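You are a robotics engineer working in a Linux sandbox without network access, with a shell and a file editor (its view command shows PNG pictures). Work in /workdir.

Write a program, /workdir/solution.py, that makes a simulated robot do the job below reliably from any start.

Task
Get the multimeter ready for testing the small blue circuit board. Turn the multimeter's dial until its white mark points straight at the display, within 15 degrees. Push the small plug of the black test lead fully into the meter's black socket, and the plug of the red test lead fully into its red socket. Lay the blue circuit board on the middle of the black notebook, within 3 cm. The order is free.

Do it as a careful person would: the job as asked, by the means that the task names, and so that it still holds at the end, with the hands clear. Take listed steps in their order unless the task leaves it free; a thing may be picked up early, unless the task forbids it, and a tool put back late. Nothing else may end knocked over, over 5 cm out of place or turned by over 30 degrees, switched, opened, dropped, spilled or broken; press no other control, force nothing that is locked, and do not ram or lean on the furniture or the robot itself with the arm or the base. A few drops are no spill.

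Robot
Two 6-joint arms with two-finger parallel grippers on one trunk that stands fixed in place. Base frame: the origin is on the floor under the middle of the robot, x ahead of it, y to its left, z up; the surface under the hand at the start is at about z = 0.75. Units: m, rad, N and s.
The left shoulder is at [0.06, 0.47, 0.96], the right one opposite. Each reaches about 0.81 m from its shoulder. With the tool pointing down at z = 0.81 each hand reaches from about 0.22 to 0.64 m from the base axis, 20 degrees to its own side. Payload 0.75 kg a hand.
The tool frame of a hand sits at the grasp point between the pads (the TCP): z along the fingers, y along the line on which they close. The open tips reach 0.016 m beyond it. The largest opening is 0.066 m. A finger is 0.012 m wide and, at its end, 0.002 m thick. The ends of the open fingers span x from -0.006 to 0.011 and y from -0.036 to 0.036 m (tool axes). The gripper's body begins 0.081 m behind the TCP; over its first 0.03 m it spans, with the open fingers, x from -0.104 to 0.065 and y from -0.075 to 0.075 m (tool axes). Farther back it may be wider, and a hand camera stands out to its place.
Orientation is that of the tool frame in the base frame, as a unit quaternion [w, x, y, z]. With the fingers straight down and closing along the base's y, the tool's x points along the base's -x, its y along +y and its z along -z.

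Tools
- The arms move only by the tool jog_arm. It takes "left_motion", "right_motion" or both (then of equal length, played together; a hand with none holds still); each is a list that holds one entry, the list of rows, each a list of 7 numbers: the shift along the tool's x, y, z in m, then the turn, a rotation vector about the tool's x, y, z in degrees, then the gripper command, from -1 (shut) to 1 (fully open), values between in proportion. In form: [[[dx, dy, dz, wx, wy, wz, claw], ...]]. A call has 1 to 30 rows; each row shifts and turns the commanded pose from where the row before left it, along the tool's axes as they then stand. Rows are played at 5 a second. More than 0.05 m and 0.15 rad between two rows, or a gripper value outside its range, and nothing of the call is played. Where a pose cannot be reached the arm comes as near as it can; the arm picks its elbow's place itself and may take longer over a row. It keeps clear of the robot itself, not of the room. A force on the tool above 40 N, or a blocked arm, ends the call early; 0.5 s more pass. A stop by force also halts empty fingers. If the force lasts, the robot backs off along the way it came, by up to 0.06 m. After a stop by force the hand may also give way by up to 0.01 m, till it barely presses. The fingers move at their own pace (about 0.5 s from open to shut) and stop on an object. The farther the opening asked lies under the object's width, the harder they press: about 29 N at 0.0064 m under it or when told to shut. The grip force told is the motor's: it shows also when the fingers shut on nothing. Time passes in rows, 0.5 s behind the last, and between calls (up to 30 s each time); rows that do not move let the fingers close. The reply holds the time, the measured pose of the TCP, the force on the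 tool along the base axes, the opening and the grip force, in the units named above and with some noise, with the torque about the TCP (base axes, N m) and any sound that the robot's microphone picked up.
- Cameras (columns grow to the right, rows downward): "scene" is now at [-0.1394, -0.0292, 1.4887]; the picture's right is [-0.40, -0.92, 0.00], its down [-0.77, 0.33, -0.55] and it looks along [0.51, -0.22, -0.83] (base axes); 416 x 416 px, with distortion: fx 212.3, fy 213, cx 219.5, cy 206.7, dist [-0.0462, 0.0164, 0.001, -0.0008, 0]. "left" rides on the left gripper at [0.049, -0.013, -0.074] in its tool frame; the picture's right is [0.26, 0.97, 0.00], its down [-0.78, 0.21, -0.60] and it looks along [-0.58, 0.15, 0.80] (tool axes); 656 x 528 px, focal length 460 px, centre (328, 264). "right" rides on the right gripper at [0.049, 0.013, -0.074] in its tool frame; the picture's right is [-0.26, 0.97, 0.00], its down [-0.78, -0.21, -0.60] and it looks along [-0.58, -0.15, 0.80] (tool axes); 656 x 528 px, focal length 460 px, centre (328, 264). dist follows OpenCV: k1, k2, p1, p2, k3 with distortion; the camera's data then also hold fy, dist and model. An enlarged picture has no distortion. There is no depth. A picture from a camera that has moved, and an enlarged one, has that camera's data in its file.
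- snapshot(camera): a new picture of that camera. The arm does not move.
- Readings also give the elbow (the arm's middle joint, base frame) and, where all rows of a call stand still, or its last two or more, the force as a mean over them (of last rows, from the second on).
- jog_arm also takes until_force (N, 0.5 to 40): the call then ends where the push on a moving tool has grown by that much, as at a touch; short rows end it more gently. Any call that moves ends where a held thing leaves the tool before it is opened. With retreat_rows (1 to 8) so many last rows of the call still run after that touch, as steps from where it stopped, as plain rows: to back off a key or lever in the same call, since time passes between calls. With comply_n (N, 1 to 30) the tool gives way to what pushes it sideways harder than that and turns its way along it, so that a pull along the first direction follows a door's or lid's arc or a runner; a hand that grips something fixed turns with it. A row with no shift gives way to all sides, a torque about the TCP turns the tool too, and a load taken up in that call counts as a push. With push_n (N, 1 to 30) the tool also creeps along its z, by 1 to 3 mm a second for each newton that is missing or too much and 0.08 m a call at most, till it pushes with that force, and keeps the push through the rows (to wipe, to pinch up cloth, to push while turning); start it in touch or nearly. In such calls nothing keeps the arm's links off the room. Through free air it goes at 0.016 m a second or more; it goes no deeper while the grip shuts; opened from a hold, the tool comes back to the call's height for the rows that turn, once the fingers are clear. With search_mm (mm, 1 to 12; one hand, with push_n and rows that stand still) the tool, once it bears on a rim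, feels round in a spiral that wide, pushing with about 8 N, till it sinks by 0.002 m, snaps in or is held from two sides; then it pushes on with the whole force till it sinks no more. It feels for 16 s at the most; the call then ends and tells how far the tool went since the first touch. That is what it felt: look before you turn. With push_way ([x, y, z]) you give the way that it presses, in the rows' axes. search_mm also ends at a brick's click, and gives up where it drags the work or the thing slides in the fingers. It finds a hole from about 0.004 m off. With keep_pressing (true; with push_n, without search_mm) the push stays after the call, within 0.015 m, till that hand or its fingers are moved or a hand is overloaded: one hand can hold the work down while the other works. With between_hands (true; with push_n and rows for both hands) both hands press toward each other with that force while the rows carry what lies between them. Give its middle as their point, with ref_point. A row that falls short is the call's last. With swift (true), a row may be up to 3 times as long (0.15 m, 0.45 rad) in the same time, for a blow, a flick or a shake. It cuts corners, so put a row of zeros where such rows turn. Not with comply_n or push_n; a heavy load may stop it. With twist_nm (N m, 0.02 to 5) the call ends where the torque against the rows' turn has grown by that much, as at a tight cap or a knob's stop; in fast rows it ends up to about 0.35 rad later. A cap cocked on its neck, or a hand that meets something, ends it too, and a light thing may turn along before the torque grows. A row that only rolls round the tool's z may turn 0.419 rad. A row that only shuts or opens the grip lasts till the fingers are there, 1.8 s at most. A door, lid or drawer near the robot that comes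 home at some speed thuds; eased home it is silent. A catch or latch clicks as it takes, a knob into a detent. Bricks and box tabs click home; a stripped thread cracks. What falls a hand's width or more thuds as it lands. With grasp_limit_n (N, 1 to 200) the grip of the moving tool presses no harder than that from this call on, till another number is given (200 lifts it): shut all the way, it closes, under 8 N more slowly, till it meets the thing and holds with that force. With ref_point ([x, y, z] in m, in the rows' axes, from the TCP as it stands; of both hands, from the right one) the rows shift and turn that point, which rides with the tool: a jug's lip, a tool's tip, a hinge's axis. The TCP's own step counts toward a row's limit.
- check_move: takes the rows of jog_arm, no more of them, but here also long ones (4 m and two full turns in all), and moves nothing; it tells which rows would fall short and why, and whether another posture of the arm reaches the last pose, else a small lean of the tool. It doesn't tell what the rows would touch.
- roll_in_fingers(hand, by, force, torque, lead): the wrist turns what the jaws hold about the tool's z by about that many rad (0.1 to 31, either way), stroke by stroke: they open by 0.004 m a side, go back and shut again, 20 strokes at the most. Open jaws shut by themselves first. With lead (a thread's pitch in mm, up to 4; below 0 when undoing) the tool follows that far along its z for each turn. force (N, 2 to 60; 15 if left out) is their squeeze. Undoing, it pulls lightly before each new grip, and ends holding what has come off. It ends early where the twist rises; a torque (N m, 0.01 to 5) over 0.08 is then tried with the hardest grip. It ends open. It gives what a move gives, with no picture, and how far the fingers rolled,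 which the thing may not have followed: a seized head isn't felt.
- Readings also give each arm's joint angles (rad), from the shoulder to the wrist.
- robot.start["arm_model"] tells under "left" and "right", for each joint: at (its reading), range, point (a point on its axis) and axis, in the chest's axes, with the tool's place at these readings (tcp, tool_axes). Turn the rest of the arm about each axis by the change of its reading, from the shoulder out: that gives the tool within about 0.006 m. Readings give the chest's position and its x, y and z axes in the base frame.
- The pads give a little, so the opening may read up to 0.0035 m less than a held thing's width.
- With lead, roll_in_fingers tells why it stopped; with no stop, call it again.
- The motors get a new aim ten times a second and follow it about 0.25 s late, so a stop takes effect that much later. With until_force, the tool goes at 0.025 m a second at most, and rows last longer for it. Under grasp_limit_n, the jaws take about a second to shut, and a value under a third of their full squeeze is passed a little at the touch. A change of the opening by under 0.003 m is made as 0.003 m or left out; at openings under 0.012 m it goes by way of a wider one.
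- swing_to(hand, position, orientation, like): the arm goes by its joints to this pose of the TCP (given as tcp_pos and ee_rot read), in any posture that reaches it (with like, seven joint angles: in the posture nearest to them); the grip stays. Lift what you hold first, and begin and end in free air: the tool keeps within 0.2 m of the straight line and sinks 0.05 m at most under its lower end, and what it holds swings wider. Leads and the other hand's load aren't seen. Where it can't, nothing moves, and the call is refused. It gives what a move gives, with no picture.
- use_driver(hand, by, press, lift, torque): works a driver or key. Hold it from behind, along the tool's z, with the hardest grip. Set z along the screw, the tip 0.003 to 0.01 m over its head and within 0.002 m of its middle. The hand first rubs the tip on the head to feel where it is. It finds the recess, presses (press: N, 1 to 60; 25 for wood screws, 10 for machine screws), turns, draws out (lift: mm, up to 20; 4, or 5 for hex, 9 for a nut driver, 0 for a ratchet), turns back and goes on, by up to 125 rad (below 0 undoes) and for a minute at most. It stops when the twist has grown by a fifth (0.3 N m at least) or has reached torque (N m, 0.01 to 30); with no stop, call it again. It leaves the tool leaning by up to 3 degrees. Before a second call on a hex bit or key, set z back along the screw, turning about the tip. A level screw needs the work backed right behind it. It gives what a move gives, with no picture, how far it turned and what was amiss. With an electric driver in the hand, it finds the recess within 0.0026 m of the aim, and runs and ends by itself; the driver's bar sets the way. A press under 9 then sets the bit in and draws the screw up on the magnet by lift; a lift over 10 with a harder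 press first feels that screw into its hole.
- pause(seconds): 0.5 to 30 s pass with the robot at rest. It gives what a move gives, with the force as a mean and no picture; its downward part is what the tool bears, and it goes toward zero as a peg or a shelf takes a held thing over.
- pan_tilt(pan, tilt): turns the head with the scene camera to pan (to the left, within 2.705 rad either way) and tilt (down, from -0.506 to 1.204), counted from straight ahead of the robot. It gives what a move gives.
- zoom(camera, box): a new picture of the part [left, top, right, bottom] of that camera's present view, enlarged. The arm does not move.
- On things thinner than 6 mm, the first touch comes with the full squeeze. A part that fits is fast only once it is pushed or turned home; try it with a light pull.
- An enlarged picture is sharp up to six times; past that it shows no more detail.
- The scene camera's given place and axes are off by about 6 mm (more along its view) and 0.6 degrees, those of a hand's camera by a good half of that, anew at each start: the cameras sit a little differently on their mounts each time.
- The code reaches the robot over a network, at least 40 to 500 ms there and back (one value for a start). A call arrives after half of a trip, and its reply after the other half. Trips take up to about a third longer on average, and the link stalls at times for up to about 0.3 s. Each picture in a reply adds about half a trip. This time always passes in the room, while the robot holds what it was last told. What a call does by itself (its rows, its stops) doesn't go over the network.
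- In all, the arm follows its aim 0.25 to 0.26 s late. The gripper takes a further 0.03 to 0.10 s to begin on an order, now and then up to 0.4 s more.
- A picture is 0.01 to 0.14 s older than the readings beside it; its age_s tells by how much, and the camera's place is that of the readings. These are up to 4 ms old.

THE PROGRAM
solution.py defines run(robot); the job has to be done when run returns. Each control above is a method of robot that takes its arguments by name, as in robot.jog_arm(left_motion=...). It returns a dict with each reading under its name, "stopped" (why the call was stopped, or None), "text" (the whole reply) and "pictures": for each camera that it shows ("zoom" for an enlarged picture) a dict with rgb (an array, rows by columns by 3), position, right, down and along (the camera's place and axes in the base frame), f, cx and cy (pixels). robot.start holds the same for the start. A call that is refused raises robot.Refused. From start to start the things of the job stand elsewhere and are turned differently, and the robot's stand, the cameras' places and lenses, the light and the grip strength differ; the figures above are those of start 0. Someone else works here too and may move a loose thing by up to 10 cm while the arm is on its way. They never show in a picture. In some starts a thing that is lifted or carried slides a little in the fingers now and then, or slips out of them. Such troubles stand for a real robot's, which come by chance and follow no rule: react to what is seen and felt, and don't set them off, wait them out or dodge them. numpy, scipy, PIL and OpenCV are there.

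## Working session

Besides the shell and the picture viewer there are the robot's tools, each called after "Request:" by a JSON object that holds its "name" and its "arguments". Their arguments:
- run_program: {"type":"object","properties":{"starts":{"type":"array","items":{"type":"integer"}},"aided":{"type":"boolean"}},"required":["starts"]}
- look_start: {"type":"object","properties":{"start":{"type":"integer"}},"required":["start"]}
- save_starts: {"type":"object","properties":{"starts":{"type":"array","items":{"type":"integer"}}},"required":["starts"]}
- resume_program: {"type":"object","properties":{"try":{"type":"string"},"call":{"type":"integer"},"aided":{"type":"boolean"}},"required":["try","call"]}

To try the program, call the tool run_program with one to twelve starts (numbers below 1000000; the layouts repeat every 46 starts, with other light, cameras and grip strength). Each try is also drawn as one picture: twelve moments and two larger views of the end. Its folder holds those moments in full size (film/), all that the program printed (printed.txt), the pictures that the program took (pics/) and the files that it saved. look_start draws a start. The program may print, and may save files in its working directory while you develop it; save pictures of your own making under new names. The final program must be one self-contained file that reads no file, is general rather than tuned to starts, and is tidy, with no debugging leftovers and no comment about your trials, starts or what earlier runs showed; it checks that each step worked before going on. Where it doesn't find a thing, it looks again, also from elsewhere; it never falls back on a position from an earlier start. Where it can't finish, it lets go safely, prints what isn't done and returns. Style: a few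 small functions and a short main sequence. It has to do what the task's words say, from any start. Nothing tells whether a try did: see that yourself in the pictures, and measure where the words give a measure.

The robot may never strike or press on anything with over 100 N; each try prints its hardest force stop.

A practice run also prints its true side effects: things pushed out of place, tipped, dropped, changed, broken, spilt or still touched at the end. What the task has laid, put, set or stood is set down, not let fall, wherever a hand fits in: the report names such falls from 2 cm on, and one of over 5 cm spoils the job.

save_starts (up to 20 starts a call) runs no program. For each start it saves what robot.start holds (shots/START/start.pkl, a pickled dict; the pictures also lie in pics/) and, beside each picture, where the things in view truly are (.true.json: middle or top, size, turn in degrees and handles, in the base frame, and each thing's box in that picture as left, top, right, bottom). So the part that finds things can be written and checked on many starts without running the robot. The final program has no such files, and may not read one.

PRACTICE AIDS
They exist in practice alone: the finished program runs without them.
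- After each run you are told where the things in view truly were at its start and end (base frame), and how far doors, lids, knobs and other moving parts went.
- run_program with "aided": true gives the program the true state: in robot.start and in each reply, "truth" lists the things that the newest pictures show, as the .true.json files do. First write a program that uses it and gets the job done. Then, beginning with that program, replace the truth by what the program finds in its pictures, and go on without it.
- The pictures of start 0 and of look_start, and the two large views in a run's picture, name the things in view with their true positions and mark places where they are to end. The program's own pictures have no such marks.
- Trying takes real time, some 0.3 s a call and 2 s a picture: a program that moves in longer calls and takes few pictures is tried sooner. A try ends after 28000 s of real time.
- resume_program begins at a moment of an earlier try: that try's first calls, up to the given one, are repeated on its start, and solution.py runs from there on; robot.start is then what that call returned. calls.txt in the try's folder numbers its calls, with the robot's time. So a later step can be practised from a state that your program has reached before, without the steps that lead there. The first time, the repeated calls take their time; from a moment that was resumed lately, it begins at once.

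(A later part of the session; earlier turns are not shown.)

View /workdir/pics/m.png

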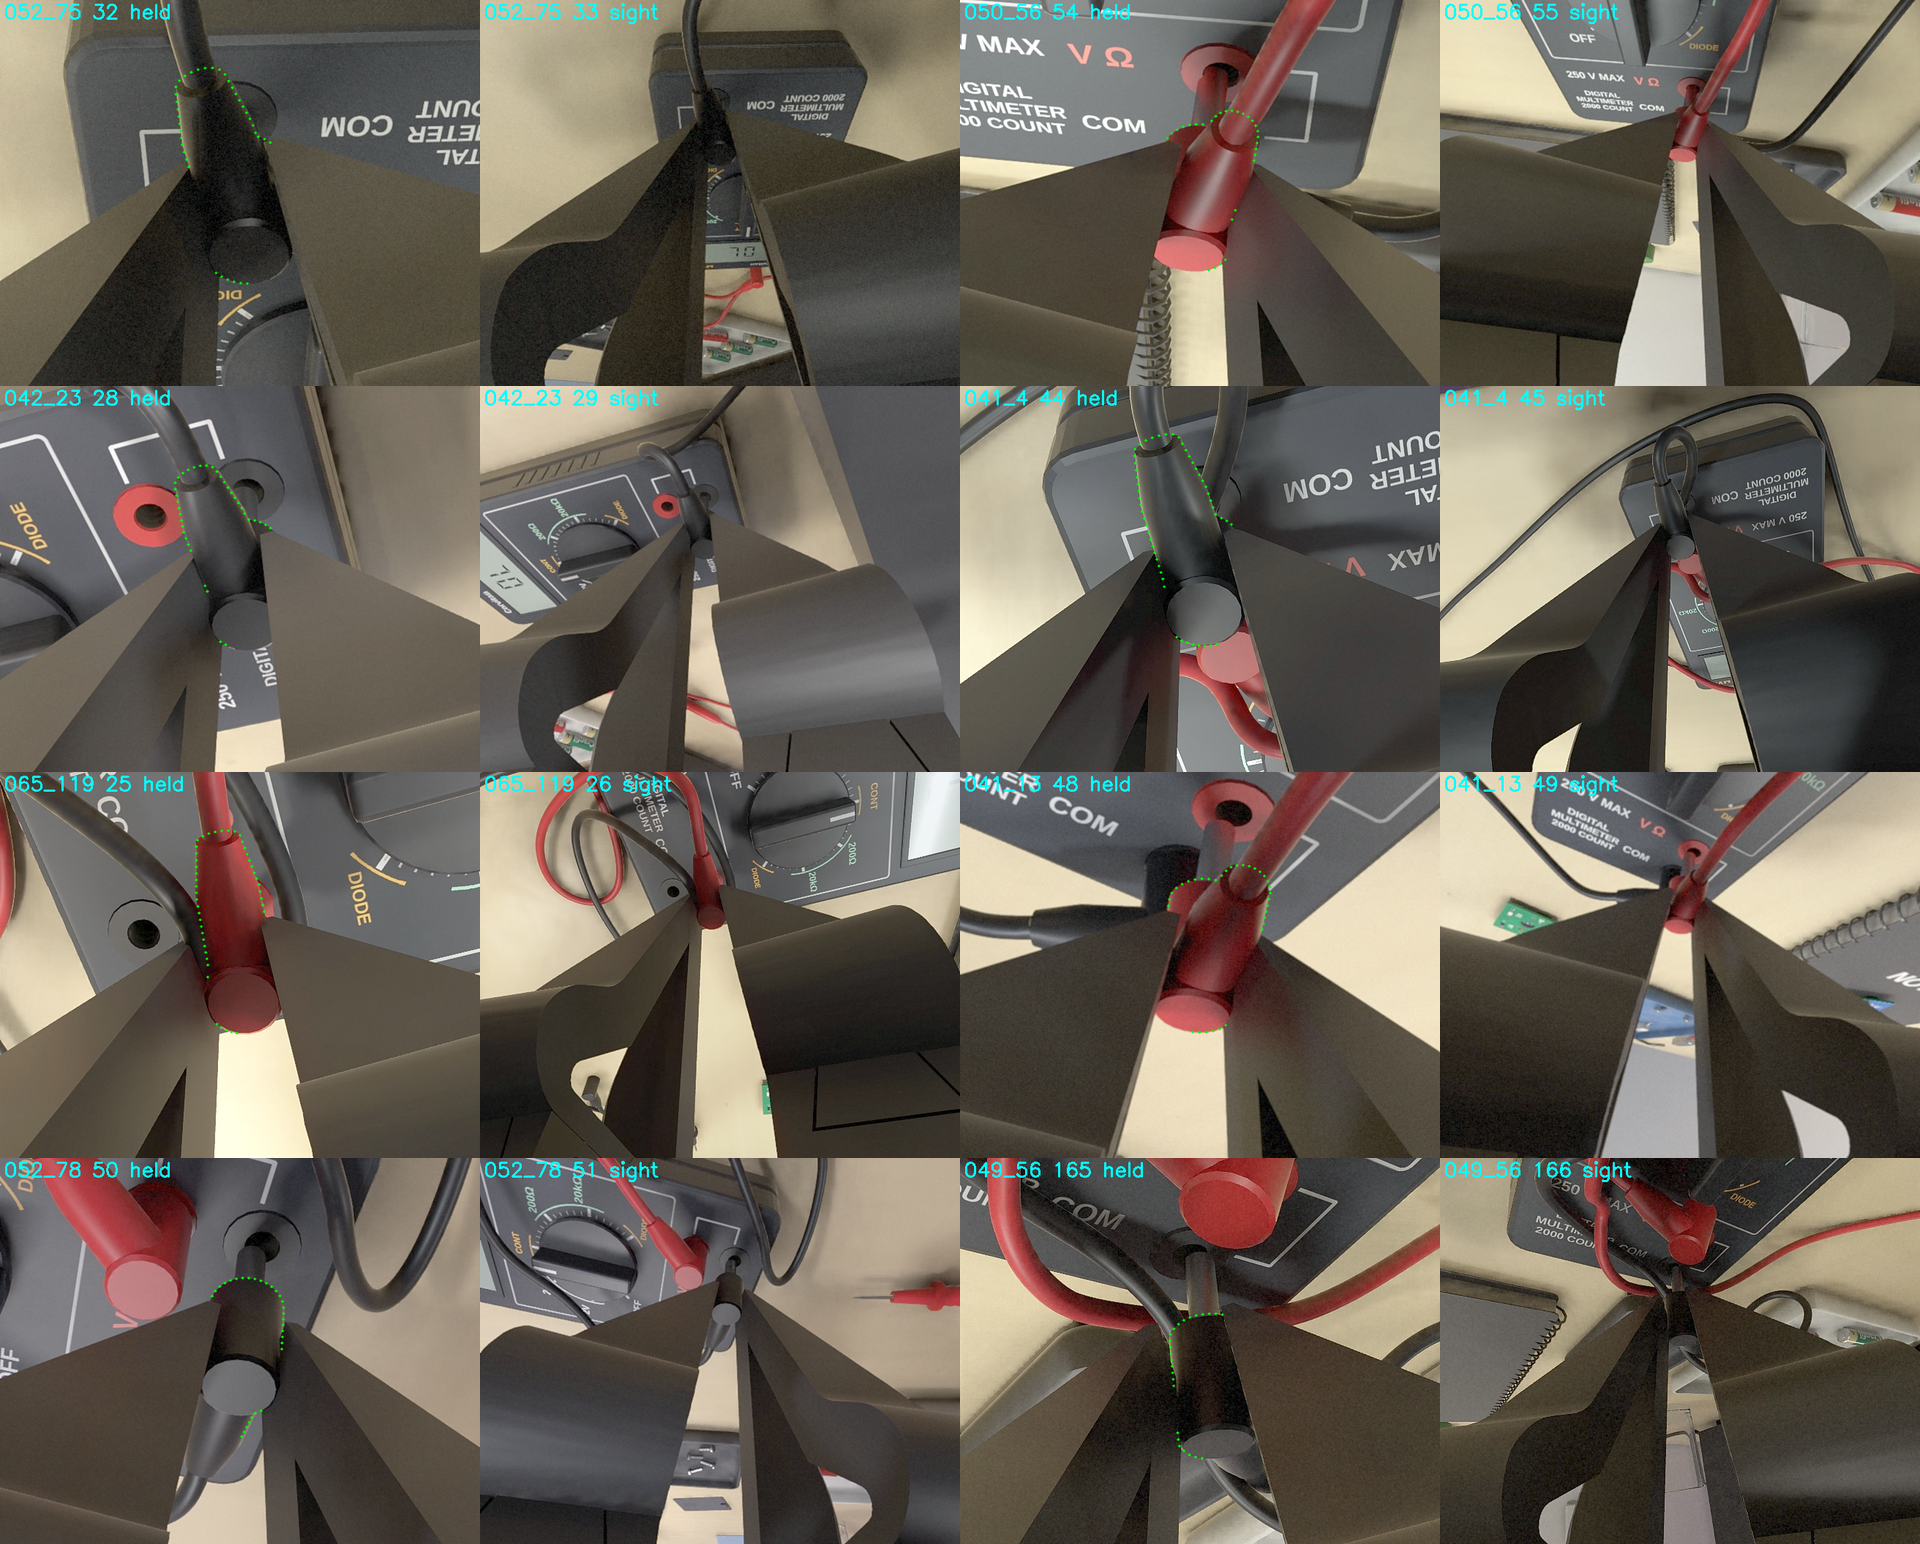

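```bash
cd /workdir && wc -l dev/*.py && cat dev/lead.py
```

```text
   325 dev/arm.py
    93 dev/arm0.py
   163 dev/arm1.py
   199 dev/arm2.py
    34 dev/base.py
   190 dev/bench.py
   186 dev/board.py
    16 dev/dbg.py
    44 dev/dial.py
    22 dev/e10.py
    15 dev/e11.py
    43 dev/e12.py
    16 dev/e13.py
     6 dev/e14.py
     9 dev/e15.py
    15 dev/e16.py
    17 dev/e17.py
    25 dev/e18.py
    30 dev/e19.py
    28 dev/e2.py
    16 dev/e20.py
    25 dev/e21.py
     8 dev/e22.py
    31 dev/e23.py
    29 dev/e24.py
    21 dev/e25.py
    24 dev/e3.py
    32 dev/e4.py
    83 dev/e5.py
    31 dev/e6.py
    25 dev/e7.py
    15 dev/e8.py
    23 dev/e9.py
   134 dev/geo.py
    84 dev/held.py
    23 dev/kin.py
   411 dev/lead.py
    40 dev/main.py
   147 dev/meter.py
    20 dev/off.py
    59 dev/plug.py
    46 dev/plug0.py
    97 dev/shape.py
    34 dev/xlib.py
  2934 total


AWAY = {"red": 90, "black": -90}
MEETING = DESK + 0.065


def roll_of(plug):
    return np.degrees(np.arctan2(plug[2, 1], plug[2, 2]))


def lies(plug):
    return abs(roll_of(plug)) > 47


def as_gripped(plug):
    """The pose in which the plug is held once the fingers have shut: upright, or leaning off the robot's
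    plate where that is near; flat on its side if it lay; as it is if the other hand holds it."""
    roll, pivot = roll_of(plug), frame(7 * MM * UP)
    if plug[2, 3] > MEETING - 0.015:
        return plug
    if lies(plug):
        return level(apply(plug, NECK), heading(plug)) @ turn("x", 90 * np.sign(roll)) @ frame(-NECK)
    lean = np.interp(plug[0, 3] - PLATE_EDGE, [0.02, 0.06], [20, 0]) * plug[1, 0]
    return raised(plug @ pivot @ turn("x", lean - roll) @ inverse(pivot), -4 * MM * abs(plug[2, 1]))


def opening_for(plug):
    return 16 * MM if lies(plug) or plug[2, 3] > COVER else 24 * MM


def body_hold(flip, tilt):
    return frame(6.5 * MM * UP) @ downward(flip, tilt) @ frame(-TIP)


def holds(plug):
    """Costs and tool poses in the plug's frame for taking it across its lead: by its body, or where
    it lies by its sleeve, which leaves the body free for the other hand."""
    for flip, tilt in product((180, 0), (12, 22, 2, -10, 32, -22)):
        if lies(plug):
            yield 0, frame(NECK + [0.014, 0, 0]) @ turn("x", -roll_of(plug)) @ pinch(-4.5 * MM * UP, flip, tilt)
        else:
            yield abs(tilt - 12) / 40 + flip / 900, body_hold(flip, tilt)


def plug_grips(bench, plug):
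    """Costs, arms and those holds on a plug for which there is room."""
    for arm, (cost, grip) in product(bench.arms, holds(plug)):
        pose = plug @ grip
        room = gap(apply(pose, finger_edges(opening_for(plug))), bench.blocks[1:])
        if room > (2 - bench.tries) * MM and all(arm.reaches(backed(pose, way), bench.blocks) for way in (0, 0.033)):
            yield cost + max(1 - room / 0.01, 0) + arm.strain(pose), arm, grip


def carry_cost(bench, arm, plug, place, grip):
    """The cost of taking a plug to a place: least where its lead runs back the way it came."""
    pose = place @ grip
    if not (arm.reaches(pose, bench.blocks) and arm.reaches(raised(pose, 0.025), bench.blocks)):
        return np.inf
    change = np.degrees(arm.joints_for(pose) - arm.solve(plug @ grip)) * arm.sense
    turned = change[0] - change[5] + wrap(heading(place) - heading(plug) - change[0] + change[5])
    trail = apply(inverse(plug), place[:3, 3]) - [0.06, 0, 0]
    return ((turned - np.degrees(np.arctan2(-trail[1], -trail[0]))) / 120) ** 2 + 2 * arm.strain(pose)


def room_beside(other, pose):
    """How near the fingers at a pose come to a seated plug, both in the meter's frame."""
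    tips = apply(pose, np.vstack([finger_edges(width) for width in (8 * MM, 14 * MM)]))
    spine = apply(other, np.linspace([0, 0, 0], [18 * MM, 0, 0], 7))
    return norm((tips[tips[:, 2] < 17 * MM, None] - spine)[..., :2]).min(initial=1) - 4.5 * MM


def seats(bench, arm, colour, plug, grip):
    """Costs and places in the meter's frame for taking the plug to its socket with this grip."""
    for swing in range(-90, 91, 15):
        place = level(SOCKETS[colour], AWAY[colour] + swing)
        room = min([room_beside(other, place @ grip) for other in bench.seated.values()], default=1)
        if room > 0:
            patches = bench.in_sight(arm, bench.meter @ raised(place, 8 * MM) @ grip)
            cost = (swing / 150) ** 2 + max(1 - room / (4 * MM), 0) + max(1 - patches / 20, 0)
            yield cost + carry_cost(bench, arm, plug, bench.meter @ place, grip), place


def plug_plans(bench, colour, plug):
    """Costs, arms, grips and places for taking a standing plug to its socket."""
    return [(cost + onward, arm, grip, place) for cost, arm, grip in plug_grips(bench, plug)
            for onward, place in seats(bench, arm, colour, plug, grip)]


def least(options):
    return min([option[0] for option in options] + [10])


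def stopovers(bench, arm, colour, plug, grip):
    """Costs and poses on the bare desk where the plug can be stood and gripped anew."""
    target = (apply(bench.meter, SOCKETS[colour]) + [0.3, 0, DESK]) / 2
    for place in sorted(bench.free_places(0.02), key=lambda place: norm(place - target))[:56:7]:
        cost, yaw = min((carry_cost(bench, arm, plug, level(place, yaw), grip), yaw) for yaw in range(0, 360, 30))
        if cost < np.inf:
            yield 2 * cost + least(plug_plans(bench, colour, level(place, yaw))) + 3 * norm(place - target), level(place, yaw)


def meetings(bench, giver, colour, lying, hold):
    """Costs, poses in the air and holds with which the other hand can take the plug by its body."""
    taker, side = bench.other(giver), np.sign(roll_of(lying))
    places = grid((0.3, 0.36, 2), (-0.06, 0.06, 3), (MEETING, MEETING, 1))
    for place, yaw, grip in product(places, range(0, 360, 30), (body_hold(0, 22), body_hold(0, 34))):
        plug = level(place, yaw) @ turn("x", 40 * side)
        room = norm(apply(hold, finger_edges(7 * MM))[:, None] - apply(grip, finger_edges(16 * MM))).min()
        if room > 3 * MM and plug[1, 2] * np.sign(taker.shoulder[1]) > 0.3 and giver.reaches(plug @ hold, bench.blocks):
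            ways = [backed(plug @ grip, 0.1)] + [level(place, yaw + more) @ turn("x", 40 * side) @ grip for more in (-8, 8)]
            if all(taker.reaches(pose, bench.blocks) for pose in ways):
                cost = carry_cost(bench, giver, lying, plug, hold) + taker.strain(plug @ grip) - abs(plug[1, 2])
                yield cost + max(2 - room / (3 * MM), 0) + least(seats(bench, taker, colour, plug, grip)), plug, grip


def see_plug(arm, colour, guesses, reach):
    """The pose of a plug that is like one of the guesses, and its score. The guesses come in groups;
    the next one is tried where something like a plug shows, but not quite."""
    middle = apply(guesses[0][0], NECK)
    view = arm.look(middle, norm(apply(arm.pose, arm.lens.pose[:3, 3]) - middle) / (0.03 + 1.5 * reach))
    found = []
    for group in guesses:
        score, plug = search_plug(view, colour, group, reach, arm.fingers)
        found.append((score - 0.25 * (abs(roll_of(plug)) > 20), plug))
        trace("see plug", colour, round(score, 2), show(plug), round(roll_of(plug)))
        if score > 1.3:
            break
    score, plug = max(found, key=lambda entry: entry[0])
    keep("plug", view, P=plug, tool=arm.pose, width=arm.width, colour=colour)
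    return score, plug


def see_held(arm, held, parts=PLUG + [PIN]):
    """The plug's pose in the fingers, from the last one."""
    arm.expect(4.5 * MM, 11 * MM, "the plug")
    view = arm.look(apply(arm.pose, TIP), 2.6)
    near = [arm.fingers[int(arm.lens.pose[1, 3] > 0)]]
    fits, guess = [], arm.pose @ held
    for slid in np.array([0, 1.5, -1.5, 4, -4]) * MM:
        score, plug = fit_plug(view, guess @ frame(slid * UP), parts, near, [0.0015, 0.0007, 0.002, 0.02, 0.1, 0.1])
        fits.append((score - 50 * norm(plug[:3, 3] - guess[:3, 3]), plug))
        if len(fits) >= 3 and max(fit[0] for fit in fits) > 1.1:
            break
    score, plug = max(fits, key=lambda fit: fit[0])
    trace("see held", round(score, 2), np.round(step_to(arm.pose @ held, plug) * [1e3, 1e3, 1e3, 57, 57, 57], 1), arm.width)
    keep("held", view, P=plug, tool=arm.pose, width=arm.width, guess=arm.pose @ held)
    held = inverse(arm.pose) @ plug
    axis, side = held[:3, 2] * [1, 0, 1] / norm(held[::2, 2]), [0, np.sign(held[1, 1]), 0]
    return frame(held[:3, 3], np.column_stack([np.cross(side, axis), side, axis]))


def plug_guesses(bench, colour):
    """Where the plug has been, whatever is like it and could be gripped, and the multimeter's face."""
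    yield from reversed(bench.haunts[colour])
    for view, hiders in bench.views():
        for score, guess in sorted(plug_likenesses(view, colour, hiders), key=lambda entry: -entry[0])[:3]:
            trace("guess", round(score, 2), show(guess))
            if score > 0.6 - 0.06 * bench.tries and any(any(plug_grips(bench, guess @ turned)) for turned in yawed(60, 180)):
                yield guess[:3, 3]
        if bench.haunts[colour]:
            yield from apply(bench.meter, grid((0.012, -0.012, 2), (-0.036, 0.044, 3), (0, 0, 1)))


def find_plug(bench, colour):
    """Looks from near by at wherever the plug may be, till it sees it standing, leaning or lying."""
    tried = [np.zeros(3)]
    for guess in plug_guesses(bench, colour):
        if norm(tried - guess).min() > 0.012 and any(arm.viewpoints(guess, bench.blocks, 0.15, 22) for arm in bench.arms):
            tried.append(guess)
            arm = bench.face(guess, 0.15, 22)
            if guess[2] > COVER:
                bench.see_meter(arm)
            score, plug = see_plug(arm, colour, stances(guess), 0.035 if bench.tries else 0.025)
            if score > max(0.85 - 0.06 * bench.tries, 0.66) and gap(apply(plug, NECK), bench.blocks[1:4]) > 0:
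                bench.haunts[colour].append(np.r_[plug[:2, 3], guess[2]])
                return plug
    raise Trouble(f"the {colour} plug was not found")


def see_again(arm, colour, plug, reach):
    """The pose of a plug that is about where it was thought to be."""
    neck = frame(apply(plug, NECK))
    guesses = [neck @ turn("z", yaw) @ inverse(neck) @ plug for yaw in range(-28, 29, 8) if abs(yaw) < 13 + 500 * reach]
    score, seen = see_plug(arm, colour, [guesses], reach)
    if score < 0.6 or lies(seen) != lies(plug):
        raise Trouble(f"the {colour} plug is not where it was seen")
    return seen


def grip_plug(bench, arm, colour, plug, grip):
    """Shuts the fingers on the plug; gives its pose in them."""
    arm.travel(backed(as_gripped(plug) @ grip, 0.033), bench.blocks)
    arm.grip(opening_for(plug))
    for height, reach in [(0.013, 0.02), (0, 0.004)]:
        plug = see_again(arm, colour, plug, reach)
        arm.settle(backed(as_gripped(plug) @ grip, height), 1.4 * MM)
    held = inverse(arm.pose) @ as_gripped(plug)
    held[1, 3] = -held[1, 2] * NECK[2]
    arm.grip(0)
    tell(arm, "plug shut")
    arm.expect(4.5 * MM, 11 * MM, "the plug")
    return held


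def stand_plug(bench, arm, place, held):
    arm.travel(raised(place, 0.02) @ inverse(held), bench.blocks, 0.7)
    arm.settle(raised(place, 0.006) @ inverse(held), 2 * MM)
    arm.glide(raised(place, -MM) @ inverse(held))
    tell(arm, "plug stood")
    keep("stood", arm.look(apply(arm.pose, TIP), 2))
    arm.release(16 * MM)
    keep("stood", arm.look())


def push_home(arm, base, socket, most):
    """Presses the held plug down, ever harder and against its drift, till it snaps in or is felt to miss."""
    rest, start, offs = np.array([arm.aim] * 2), arm.q, []
    for force in range(6, most + 1, 4):
        drift = np.sum(np.subtract(offs, offs[:1]).reshape(-1, 3), 0) * [1, 1, 0]
        pressed = arm.snapped or arm.press(base, -force * UP - 1500 * drift, rest)
        offs.append(apply(arm.pose, base) - socket)
        trace("  press", force, np.round(offs[-1] * 1e3, 1), arm.force, arm.snapped)
        beside = len(offs) > 1 and offs[0][2] < 0 and norm(offs[0][:2]) > 1.5 * MM
        if arm.snapped or not pressed or beside or offs[-1][2] < -3 * MM or norm(offs[-1][:2]) > 5 * MM:
            break
    trace("PUSH", arm.name, round(arm.slack(arm.pose), 3), force, arm.snapped)
    if arm.snapped:
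        arm.press(base, -(force + 4) * UP, rest)
        rest += arm.q - start
    arm.play(rest)
    trace("  eased", np.round((apply(arm.pose, base) - socket) * 1e3, 1), arm.force)


def lifts_meter(bench, arm):
    """Tries the held plug with a light pull: where the multimeter comes along, it is home."""
    home = arm.pose
    arm.glide(raised(home, 0.011))
    bench.glimpse_meter(arm)
    if bench.in_view or bench.pattern.track(arm.look(), arm.pose @ inverse(home) @ bench.meter, STEADY)[1] < 5:
        return False
    trace("LIFTS")
    arm.glide(home)
    return True


def lookouts(bench, arm, pose):
    """Costs and poses near a given one, and turned like it, from which the multimeter shows well."""
    for shift in grid((-0.045, 0.045, 7), (-0.045, 0.045, 7), (0, 0, 1)):
        if arm.reaches(frame(shift) @ pose, bench.blocks, 0.006):
            yield 4 * norm(shift) + max(1 - bench.in_sight(arm, frame(shift) @ pose) / 32, 0), frame(shift) @ pose


def over(bench, place, held, height):
    """The tool's pose with the held plug at a height over its place on the multimeter."""
    return bench.meter @ raised(place, height) @ inverse(held)


def may_push(bench, arm, place, held):
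    """Whether the plug still sits well in the fingers, and the hand has room to push it in."""
    tip = apply(inverse(held), TIP)
    sits = abs(tip[0]) < 5 * MM and 3 * MM < tip[2] < 12 * MM
    return sits and arm.reaches(over(bench, place, held, 0), bench.blocks, 0.004)


def line_up(bench, arm, place, held):
    """Lowers the held plug toward its socket, looking at both on the way. Gives its pose in the fingers."""
    if not bench.in_view:
        lookout, = cheapest(lookouts(bench, arm, over(bench, place, held, 0.028)), "the socket is out of reach")
        arm.travel(lookout, bench.blocks, 0.7)
        held = see_held(arm, held)
        bench.see_meter(arm)
        arm.glide(over(bench, place, held, 0.024))
    for height, parts in [(11 * MM, PLUG + [PIN]), (6 * MM, PLUG)]:
        arm.settle(over(bench, place, held, height), 1.5 * MM, held[:3, 3])
        held = see_held(arm, held, parts)
        bench.glimpse_meter(arm)
        off = step_to(bench.meter @ place, arm.pose @ held)
        trace("  over", np.round(off * [1e3, 1e3, 1e3, 57, 57, 57], 1))
        note("over", place=place, meter=bench.meter, plug=arm.pose @ held)
        arm.snapped |= norm(off[:3]) < 1.5 * MM
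        if arm.snapped or not may_push(bench, arm, place, held):
            break
    return held


def seat_plug(bench, arm, colour, place, held):
    """Pushes the held plug into its socket, in several tries. Gives its last pose in the fingers."""
    bench.in_view = False
    for shift, most in [(0, 34), (0, 34), (MM, 34), (-MM, 34), (0, 46)]:
        held = line_up(bench, arm, place, held)
        if not arm.snapped:
            if not may_push(bench, arm, place, held):
                break
            trace("BLIND") if not bench.in_view else 0
            aim, base = place @ frame([shift, 0, 0]), held[:3, 3]
            arm.settle(over(bench, aim, held, 3.5 * MM), 0.5 * MM, base)
            arm.nudge(base, apply(bench.meter @ aim, MM * UP))
            push_home(arm, base, (bench.meter @ aim)[:3, 3], most)
        if arm.snapped or lifts_meter(bench, arm):
            bench.seated[colour] = place
            arm.release(14 * MM)
            break
    return held


def plug_is_in(bench, colour):
    """Whether the plug is seen to stand in its socket as it was pushed in."""
    for choice in range(3):
        arm = bench.face(apply(bench.meter, [0, -0.02, 0]), 0.16, 22, choice=choice)
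        bench.see_meter(arm)
        place = bench.meter @ bench.seated[colour]
        view = arm.look(apply(place, [0, 0, 8 * MM]), 3.5)
        score, plug = fit_plug(view, place, PLUG, arm.fingers, [0.0001, 0.0001, 0.0002, 0.005, 0.005, 0.1])
        trace("SEATED", colour, round(score, 2), np.round(step_to(place, plug) * [1e3, 1e3, 1e3, 57, 57, 57], 1))
        keep("seated", view, P=plug, tool=arm.pose, width=arm.width)
        if score > 0.8:
            return True
    return False


def precedence(bench, colour):
    """Least for the plug to be taken first: one near its socket, where the other lead would come to lie
    on it, or near the desk's edge, where the other lead could sweep it off."""
    plug = find_plug(bench, colour)[:3, 3]
    return norm(plug - apply(bench.meter, SOCKETS[colour])) - 4 * max(PLATE_EDGE + 0.06 - plug[0], 0)


def press_again(bench, colour, plug):
    """Presses home a plug that stands in its socket."""
    arm, grip = cheapest(plug_grips(bench, plug), f"the {colour} plug is out of reach")
    trace("PLAN again", colour)
    bench.take(arm)
    base = grip_plug(bench, arm, colour, plug, grip)[:3, 3]
    bench.seated[colour] = level(SOCKETS[colour], heading(inverse(bench.meter) @ plug))
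    push_home(arm, base, apply(arm.pose, base) - 2 * MM * UP, 42)
    arm.release(14 * MM)


def pick_up(bench, arm, colour, plug, grip):
    bench.take(arm)
    held = grip_plug(bench, arm, colour, plug, grip)
    bench.haunts[colour].append(bench.ground(apply(arm.pose, TIP)))
    arm.rise(0.025)
    return held


def hand_over(bench, colour, lying):
    """One hand lifts a lying plug by its sleeve, the other takes it by its body. Gives that arm and
    the plug's pose in its fingers."""
    options = [(cost + onward, giver, hold, plug, grip) for cost, giver, hold in plug_grips(bench, as_gripped(lying))
               for onward, plug, grip in meetings(bench, giver, colour, as_gripped(lying), hold)]
    giver, hold, plug, grip = cheapest(options, f"the {colour} plug lies out of reach")
    taker = leaver = bench.other(giver)
    trace("PLAN hand", colour, giver.name, round(least(options), 2), "flip", round(heading(hold)), show(plug))
    bench.take(taker)
    held = pick_up(bench, giver, colour, lying, hold)
    bench.haunts[colour].append(bench.ground(plug[:3, 3]))
    giver.travel(plug @ inverse(held), bench.blocks, 0.7)
    giver.expect(4.5 * MM, 11 * MM, "the plug")
    taker.travel(backed(plug @ grip, 0.1), bench.blocks)
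    try:
        held = inverse(giver.pose) @ see_again(taker, colour, giver.pose @ held, 0.035)
        with suppress(Trouble):
            giver.glide(levelled(plug) @ inverse(levelled(giver.pose @ held)) @ giver.pose)
        held, leaver = grip_plug(bench, taker, colour, giver.pose @ held, grip), giver
        taker.gripped_at = level(bench.ground(plug[:3, 3]), heading(plug)) @ inverse(held)
    finally:
        leaver.grip(12 * MM)
        leaver.glide(backed(leaver.pose, 0.08))
        bench.park(leaver)
    return taker, held


def take_plug(bench, colour, seen):
    """Gets the plug into a hand. Gives the arm, the plug's pose in its fingers, and its place in the
    socket, or None where that is out of reach with this grip."""
    if lies(seen):
        arm, held = hand_over(bench, colour, seen)
        places = [*seats(bench, arm, colour, arm.pose @ held, inverse(held)), (10, None)]
        return arm, held, min(places, key=lambda option: option[0])[1]
    plans = [plan for plan in plug_plans(bench, colour, as_gripped(seen)) if plan[0] < 3 + bench.tries]
    grips = [(*grip, None) for grip in plug_grips(bench, as_gripped(seen))]
    arm, grip, place = cheapest(plans or grips, f"the {colour} plug is out of reach")
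    trace("PLAN", colour, round(min(p[0] for p in plans or grips), 2), arm.name, "flip", round(heading(grip) + 180) % 360, "tilt", round(-np.degrees(np.arcsin(grip[2, 0]))), "swing", None if place is None else round(wrap(heading(place) - AWAY[colour])))
    return arm, pick_up(bench, arm, colour, seen, grip), place


def carry_plug(bench, colour, seen):
    """Takes the plug to its socket, or else stands it at a better place."""
    arm, held, place = take_plug(bench, colour, seen)
    try:
        held = see_held(arm, held)
        if place is not None:
            held = seat_plug(bench, arm, colour, place, held)
        if colour not in bench.seated:
            places = stopovers(bench, arm, colour, arm.gripped_at @ held, inverse(held))
            trace("STOPOVER")
            stand_plug(bench, arm, *cheapest(places, "there is no room for a plug"), held)
    finally:
        bench.haunts[colour].append(bench.ground(apply(arm.pose, TIP)))


def plug_in(bench, colour):
    """True where the plug is seen home in its socket; else does the next thing to get it there."""
    if colour in bench.seated and plug_is_in(bench, colour):
        return True
    plug = find_plug(bench, colour)
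    bench.seated.pop(colour, None)
    in_socket = norm((plug[:3, 3] - apply(bench.meter, SOCKETS[colour])) * [1, 1, 0.2]) < 2.5 * MM
    (press_again if in_socket else carry_plug)(bench, colour, plug)
    return False
```

```bash
cd /workdir && cat dev/arm.py dev/main.py
```

```text
JOINTS = [0, 1, 3, 4, 5, 6]
OPENING = 66 * MM
REACH = 0.59
TIP = np.array([2.8, 0.0, 16.0]) * MM
WRIST = np.array([0.0, 0.0, -0.2])
WIGGLE = np.array([0, 0, 0, 0, 0, 0.025])
SAG = np.array([0, -11, 2, 0, -4, -5]) * 0.001
FRICTION = np.array([2, 19.5, 4.5, 0, 0, 0]) * 0.001
STIFFNESS = np.array([43, 265, 227, 10, 37, 10.4])
HAND = np.vstack([grid((-0.104, 0.065, 9), (-0.075, 0.075, 8), (-0.081, -0.16, 3)),
                  grid((0.03, 0.07, 3), (-0.03, 0.03, 3), (-0.058, 0, 1))])


def gap(points, blocks):
    """How near points come to any of the blocks (pose, half sizes); below zero inside one."""
    beyond = np.array([abs(apply(inverse(block), points)) - half for block, half in blocks])
    return np.min(norm(np.maximum(beyond, 0)) + np.minimum(beyond.max(-1), 0))


class Arm:
    """One arm. `aim` holds its commanded joint angles, `q` the measured ones; with `offsets`
    added these give `pose`, where the tool truly is."""

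    def __init__(self, robot, name):
        self.robot, self.name = robot, name
        model = robot.start["arm_model"][name]
        chest = frame(robot.start["chest position"], np.transpose(robot.start["chest axes"]))
        self.zero = np.array(model["at"])[JOINTS]
        self.limits = np.array(model["range"])[JOINTS]
        self.points = apply(chest, np.array(model["point"])[JOINTS])
        axes = np.array(model["axis"])[JOINTS] @ chest[:3, :3].T
        self.axes = axes / norm(axes)[:, None]
        self.tool = chest @ frame(model["tcp"], Rotation.from_matrix(np.transpose(model["tool_axes"])).as_matrix())
        self.shoulder, self.sense = self.points[1], np.sign(self.axes[0, 2])
        self.offsets, self.mount, self.calibrated = np.zeros(6), np.zeros(3), False
        self.sag = SAG.copy()
        self.claw, self.gripped_at, self.snapped = 1.0, None, False
        self.read(robot.start)
        self.aim = self.q
        self.lens = View(robot.start["pictures"][name])
        self.lens.pose = inverse(self.forward(self.q)[0]) @ self.lens.pose

    def read(self, reply):
        w, x, y, z = reply[self.name + "_ee_rot"]
        self.q = np.array(reply[self.name + "_joint angles"])[JOINTS]
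        self.refine(frame(reply[self.name + "_tcp_pos"], Rotation.from_quat([x, y, z, w]).as_matrix()))
        self.width = reply[self.name + "_width"]
        self.reply = self.hear(reply)
        self.force = np.array(reply[self.name + "_ft_force"])  # dbg

    def hear(self, reply):
        """Notes whether a plug was last heard to snap in or to pop out, and passes the reply on."""
        for sound in re.findall(r"\b(snap|pop)\b", reply.get("text", "")):
            self.snapped = sound == "snap"
        trace("HEARD", [l for l in reply.get("text", "").split("\n") if "heard" in l]) if "heard" in reply.get("text", "") else 0
        return reply

    def refine(self, told):
        """Brings the measured joint angles into line with a reading of the tool's pose."""
        pose, jacobian = self.forward(self.q)
        weights = np.array([4, 4, 4, 0.7, 0.7, 0.7]) * 3
        system = np.vstack([jacobian * weights[:, None], np.eye(6)])
        self.q = self.q + np.linalg.lstsq(system, np.r_[step_to(pose, told) * weights, np.zeros(6)], rcond=None)[0]

    def forward(self, q):
        """The tool's pose at these joint angles, and the Jacobian in the tool's axes."""
        pose, axes, points = np.eye(4), [], []
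        for axis, point, angle in zip(self.axes, self.points, q - self.zero):
            axes.append(pose[:3, :3] @ axis)
            points.append(apply(pose, point))
            rotation = cv2.Rodrigues(axis * angle)[0]
            pose = pose @ frame(point - rotation @ point, rotation)
        pose = pose @ self.tool
        shifts = np.cross(axes, pose[:3, 3] - points)
        return pose, np.hstack([shifts @ pose[:3, :3], np.array(axes) @ pose[:3, :3]]).T

    def pose_at(self, q):
        return self.forward(q + self.offsets)[0]

    @property
    def pose(self):
        return self.pose_at(self.q)

    @property
    def fingers(self):
        return [apply(self.pose, part) for part in finger_parts(self.width)]

    def bearing(self, point):
        out = point - self.shoulder
        return np.degrees(np.arctan2(out[1], out[0]))

    def slack(self, pose):
        """How much farther out the wrist could be."""
        return REACH - norm(apply(pose, WRIST) - self.shoulder)

    def strain(self, pose):
        """A cost for working with a stretched arm."""
        return max(1 - self.slack(pose) / 0.08, 0) ** 2

    def joints_for(self, goal, near=None, margin=0.02):
        """Elbow-up joint readings for a pose, or None where it is out of reach."""
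        if self.slack(goal) < -6 * MM:
            return None
        bearing = self.bearing(apply(goal, WRIST))
        q = np.radians([bearing * self.sense, 30, 70, 0, 75, wrap(bearing + 180 - heading(goal)) * self.sense])
        q = q if near is None else near + self.offsets
        for _ in range(30):
            pose, jacobian = self.forward(q)
            miss = step_to(pose, goal)
            if norm(miss) < 1e-5:
                q = q - self.offsets
                inside = (q > self.limits[:, 0] + margin) & (q < self.limits[:, 1] - margin)
                return q if inside.all() and q[4] > 0.12 + 4 * margin else None
            q = q + np.clip(np.linalg.solve(jacobian, miss), -0.3, 0.3)
        return None

    def reaches(self, pose, blocks, room=0.012):
        clear = self.slack(pose) > 0 and self.clearance(pose, blocks) > room
        return clear and self.joints_for(pose, margin=0.05) is not None

    def clearance(self, pose, blocks):
        """How near the hand's body and the forearm come to a block."""
        spread = grid((-0.04, 0.04, 2), (-0.04, 0.04, 2), (-0.04, 0, 1))
        forearm = np.linspace(apply(pose, WRIST), self.shoulder + 0.15 * UP, 12)[:, None] + spread
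        return gap(np.vstack([apply(pose, HAND), *forearm]), blocks)

    def play(self, aims):
        """Sends joint angles as rows of steps, and tells whether all were played."""
        rows = []
        for aim in aims:
            step = step_to(self.forward(self.aim)[0], self.forward(aim)[0])
            for part in np.linspace(self.aim, aim, int(max(norm(step[:3]) / 0.04, norm(step[3:]) / 0.135)) + 2)[1:]:
                step = step_to(self.forward(self.aim)[0], self.forward(part)[0])
                rows.append([*step[:3].tolist(), *np.degrees(step[3:]).tolist(), float(self.claw)])
                self.aim = part
        for first in range(0, len(rows), 30):
            self.read(self.robot.jog_arm(**{self.name + "_motion": [rows[first:first + 30]]}))
            note("jog", arm=self.name, aim=self.aim, q=self.q, force=self.force, torque=self.reply[self.name + "_ft_torque"], sag=self.sag.copy(), J=self.forward(self.q), line=len(LOG))
            if self.reply["stopped"]:
                trace("STOP", self.name, self.force, round(self.slack(self.pose), 3), self.reply["stopped"])
                self.aim = self.q
                return False
        return True

    def move(self, aims):
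        """A stop is trouble, except near the end with a stretched arm, whose friction reads as a force."""
        if not self.play(aims):
            short = norm(self.pose[:3, 3] - self.pose_at(aims[-1])[:3, 3])
            if "force" not in self.reply["stopped"] or self.slack(self.pose) > 0.07 or short > 0.03:
                raise Trouble(f"the {self.name} arm was stopped: {self.reply['stopped']}")

    def solve(self, goal, near=None):
        q = self.joints_for(goal, near)
        if q is None:
            raise Trouble(f"a place is out of the {self.name} arm's reach")
        return q

    def between(self, start, end):
        """Joint angles from one set to another, with the tool on a straight line where it can be."""
        places = np.linspace(self.pose_at(start)[:3, 3], self.pose_at(end)[:3, 3], 11)
        path = np.linspace(start, end, 11)
        straight = [self.joints_for(frame(place, self.pose_at(q)[:3, :3]), q) for q, place in zip(path, places)]
        return list(path if any(q is None for q in straight) else straight)[1:]

    def lifted(self, q, height):
        """Joint angles with the tool raised to a height: straight up, or else by the shoulder alone."""
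        pose = self.pose_at(q)
        rise = max(height - pose[2, 3], 0)
        straight = self.joints_for(raised(pose, rise), q)
        return q - np.eye(6)[1] * rise / norm((pose[:3, 3] - self.shoulder)[:2]) if straight is None else straight

    def follow(self, path, pace=1.0):
        """Runs along a path through free air and comes to rest."""
        path = np.vstack([self.aim, path + self.sag])
        poses = [self.forward(q)[0] for q in path]
        steps = np.array([step_to(a, b) for a, b in zip(poses, poses[1:])])
        lengths = np.max([norm(steps[:, :3]) / 0.035, norm(steps[:, 3:]) / 0.13,
                          abs(np.diff(path, axis=0)[:, :3]).max(1) / 0.07], 0)
        stations = np.r_[0, np.cumsum(lengths)] / pace
        rows = np.linspace(0, stations[-1], int(stations[-1]) + 2)[1:]
        self.move([*np.column_stack([np.interp(rows, stations, angles) for angles in path.T]), *[path[-1]] * 3])
        if np.any(abs(self.aim - self.q - SAG) > FRICTION + 0.03):
            with suppress(self.robot.Refused):
                self.swing(path[-1] - self.sag + SAG)
        self.sag[3:] = (self.aim - self.q)[3:]

    def swing(self, aim):
        """Commands joint angles outright, for where the sum of the steps has strayed from `aim`."""
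        pose, lead = self.forward(aim)[0], self.aim - self.q
        orientation = np.roll(Rotation.from_matrix(pose[:3, :3]).as_quat(), 1)
        self.read(self.robot.swing_to(hand=self.name, position=pose[:3, 3].tolist(), orientation=orientation.tolist(),
                                      like=np.insert(aim, 2, 0).tolist()))
        self.aim, self.sag = self.q if self.reply["stopped"] else aim, SAG.copy()
        trace("SWING", self.name, np.round(lead * 1e3), np.round((self.aim - self.q) * 1e3), self.reply["stopped"])

    def travel(self, goal, blocks, pace=1.0):
        """Goes to a pose by the lowest way that keeps the hand and what it holds off the blocks."""
        end, below = self.solve(goal), np.vstack([finger_edges(self.width), TIP + [0, 0, 0.01]])
        for height in DESK + np.array([0.06, 0.09, 0.13, 0.2]):
            up, over = self.lifted(self.q, height), self.lifted(end, height)
            across = self.between(up, over)
            poses = [self.pose_at(q) for q in across[:-1]]
            if min(min(self.clearance(pose, blocks), gap(apply(pose, below), blocks)) for pose in poses) > 12 * MM:
                break
        trace("  travel", self.name, round(height, 2), show(goal))
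        self.follow(self.between(self.q, up) + across + self.between(over, end), pace)

    def rise(self, height):
        self.follow(self.between(self.q, self.lifted(self.q, self.pose[2, 3] + height + 8 * MM)), 0.4)

    def turn_joints(self, change):
        """A short exact move, in which each sticky joint's command leads it by its friction. The last
        rows roll the tool to and fro, as the motors take no notice of a very small step."""
        before, jacobian = self.q, self.forward(self.q)[1]
        lead = self.aim - self.q
        edge = self.sag + FRICTION * np.sign(change)
        start = self.q + np.where((abs(lead - edge) > FRICTION / 3) & (change != 0), edge, lead)
        aims = np.linspace(start, start + change, int(norm(jacobian[:3] @ change) / 0.008) + 2)
        self.move([*aims, aims[-1] + WIGGLE, aims[-1]])
        moved = (self.q - before) * np.sign(change) > 0.002
        self.sag += 0.5 * moved * np.clip(self.aim - self.q - edge, -0.005, 0.005)
        self.sag[3:] = (self.aim - self.q)[3:]

    def glide(self, goal):
        self.turn_joints(self.solve(goal, self.q) - self.q)
        trace("   glide", np.round((apply(self.pose, TIP) - apply(goal, TIP)) * 1e3, 1), np.round((self.aim - self.q) * 1e3, 1))

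    def nudge(self, point, target):
        """Brings a point of the tool to a target near by, with the shoulder and the smooth wrist joints."""
        miss = target - apply(self.pose, point)
        joints = [1, 3, 4] if abs(miss[2]) > 0.7 * MM else [3, 4]
        rates = np.array([apply(self.pose_at(self.q + 0.001 * np.eye(6)[k]), point) - apply(self.pose, point) for k in joints])
        self.turn_joints(np.linalg.lstsq(rates.T / 0.001, miss, rcond=None)[0] @ np.eye(6)[joints])
        trace("   nudge", np.round(miss * 1e3, 1), np.round((apply(self.pose, point) - target) * 1e3, 1), np.round((self.aim - self.q) * 1e3, 1))

    def settle(self, goal, tolerance=MM, point=TIP):
        if norm(step_to(self.pose, goal) / [0.008, 0.008, 0.008, 0.04, 0.04, 0.04]) > 1:
            self.glide(goal)
        if norm(apply(self.pose, point) - apply(goal, point)) > 0.014:
            raise Trouble(f"something is in the {self.name} hand's way")
        for _ in range(4):
            if norm((apply(self.pose, point) - apply(goal, point)) * [1, 1, 0.5]) < tolerance:
                break
            self.nudge(point, apply(goal, point))

    def press(self, point, force, aims):
        """Plays joint angles with so much added that a point of the tool pushes with a force."""
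        pose, jacobian = self.forward(self.q)
        force = force @ pose[:3, :3]
        return self.play(aims + np.r_[force, np.cross(point, force)] @ jacobian / STIFFNESS)

    def grip(self, width):
        self.claw = np.clip(2 * width / OPENING - 1, -1, 1)
        self.gripped_at, self.snapped = self.pose, False
        self.play([self.aim] * 3)

    def expect(self, least, most, thing):
        """Makes sure that the shut fingers hold something of a thing's width."""
        if not least < self.width < most:
            self.play([self.aim] * 5)
        if not least < self.width < most:
            raise Trouble(f"{thing} is not in the fingers")

    def release(self, width):
        """Opens to a width, draws the fingers up and clear, and opens them fully."""
        self.grip(width)
        with suppress(Trouble):
            self.glide(backed(self.pose, 0.014))
        self.rise(0.016)
        self.grip(OPENING)

    def look(self, point=None, zoom=1.0):
        """A picture from the hand's camera, whole or enlarged round a point."""
        if point is None:
            picture = self.hear(spy(self.robot.snapshot(camera=self.name)))["pictures"][self.name]
        else:
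            half = self.lens.size / zoom / 2
            middle = self.lens.project(apply(inverse(self.pose), point) - self.mount)
            middle = np.clip(middle, half, self.lens.size - half)
            corners = np.int32([*(middle - half), *(middle + half)]).tolist()
            picture = self.hear(spy(self.robot.zoom(camera=self.name, box=corners)))["pictures"]["zoom"]
        view = View(picture)
        self.refine(view.pose @ inverse(self.lens.pose))
        view.pose = self.pose @ frame(self.mount) @ self.lens.pose
        return view

    def viewpoints(self, target, blocks, distance, slant=28):
        """Reachable poses that show a target between the open fingertips, the steepest first."""
        ray = turn("y", -slant)[:3, 2] - [0, 9 * self.lens.pose[1, 3], 0]
        found = []
        for lean, spin in product((-20, -5, 10, 25), (0, 55, -55, 110, -110)):
            axes = frame(target) @ downward(self.bearing(target), lean) @ turn("z", spin)
            for stretch in (1, 1.3, 1.6):
                pose = axes @ frame(-self.lens.pose[:3, 3] - ray * distance * stretch)
                if gap(apply(pose, np.vstack(finger_parts(OPENING))), blocks) > 0.03 and self.reaches(pose, blocks, 0.03):
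                    found.append((axes[2, :3] @ ray + 0.001 * abs(spin) + self.strain(pose) / 5 + (stretch - 1) / 5, pose))
                    break
        return [pose for flatness, pose in sorted(found, key=lambda entry: entry[0]) if flatness < -0.4]

    def fit_mount(self, views):
        """Finds the camera's shift on its mount from the open fingertips in several pictures."""
        bright = np.log(np.max([view.rgb.mean(-1) for view in views], 0) + 25)
        tips = [np.vstack([part[:4], (part[:4] + part[4:]) / 2]) for part in finger_parts(OPENING)]
        roots = [np.vstack([0.55 * part[:4] + 0.45 * part[4:], part[4:]]) for part in finger_parts(OPENING)]
        fits = [fit_outline(self.lens, -bright, frame(start), tips, [0.01] * 3 + [0.001] * 3,
                            np.array([6, 4, 2, 1, 1]) * MM, roots)
                for start in np.array([[0, 0, 0], [0, -4, 0], [0, 4, 0], [-4, 0, 0], [4, 0, 0]]) * MM]
        self.mount = -max(fits, key=lambda fit: fit[1])[0][:3, 3]
        trace("mount", self.name, np.round(self.mount * 1e3, 1), np.round([f[1] for f in fits], 2))

    def fit_offsets(self, sights, meter):
        """Fits the joints' offsets so that all sights (q, meter from the camera's mount) show one
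        level meter near the given one. Gives that meter."""
        def misses(x):
            pose = meter @ level([*x[6:8], 0], np.degrees(x[8]))
            steps = [step_to(pose, self.forward(q + x[:6])[0] @ frame(self.mount) @ seen) for q, seen in sights]
            prior = x / [0.03, 0.01, 0.015, 0.05, 0.05, 0.05, 0.008, 0.008, 1]
            return np.r_[np.ravel(np.divide(steps, [0.7 * MM] * 3 + [0.006] * 3)), prior]

        fit = least_squares(misses, np.r_[self.offsets, np.zeros(3)], loss="soft_l1", f_scale=2, x_scale=0.01)
        trace("offsets", np.round(fit.x * 1e3, 1), np.round(abs(fit.fun[:-9]).reshape(-1, 6).max(1), 1))
        self.offsets = fit.x[:6]
        return meter @ level([*fit.x[6:8], 0], np.degrees(fit.x[8])), abs(fit.fun).max()


def attempt(bench, step, *details):
    """The result of a step. After trouble of any kind there is none: the hands let go safely."""
    try:
        if bench.in_doubt:
            bench.find_meter()
        return step(bench, *details)
    except Exception as trouble:
        print(f"Trouble: {trouble}.")
        trace("TROUBLE", trouble, "" if isinstance(trouble, Trouble) else "BUG " + __import__("traceback").format_exc())
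        bench.let_go()
        return None


def persist(bench, step, *details):
    """Repeats a step till it sees its work done, and tells whether it did."""
    for bench.tries in range(8):
        if attempt(bench, step, *details):
            return True
    return False


def run(robot):
    bench = Bench(robot)
    persist(bench, turn_dial)
    persist(bench, lay_board, True)
    colours = sorted(SOCKETS, key=lambda colour: attempt(bench, precedence, colour) or 1)
    steps = {f"the {colour} plug": (plug_in, colour) for colour in colours}
    steps |= {"the blue board": (lay_board,), "the dial": (turn_dial,)}
    for _ in range(2):
        grips = [arm.gripped_at for arm in bench.arms]
        left = [name for name, step in steps.items() if not persist(bench, *step)]
        if all(arm.gripped_at is grip for arm, grip in zip(bench.arms, grips)):
            break
    for arm in bench.arms:
        with suppress(Trouble):
            bench.park(arm)
    print("Not done: " + ", ".join(left) + "." if left else "All done.")
    print('\n'.join(l[:60] for l in LOG if l.startswith(('PLAN r','PLAN bl','PUSH','STOP','LYING','BLIND','SWING')))[:600])  # dbg
```

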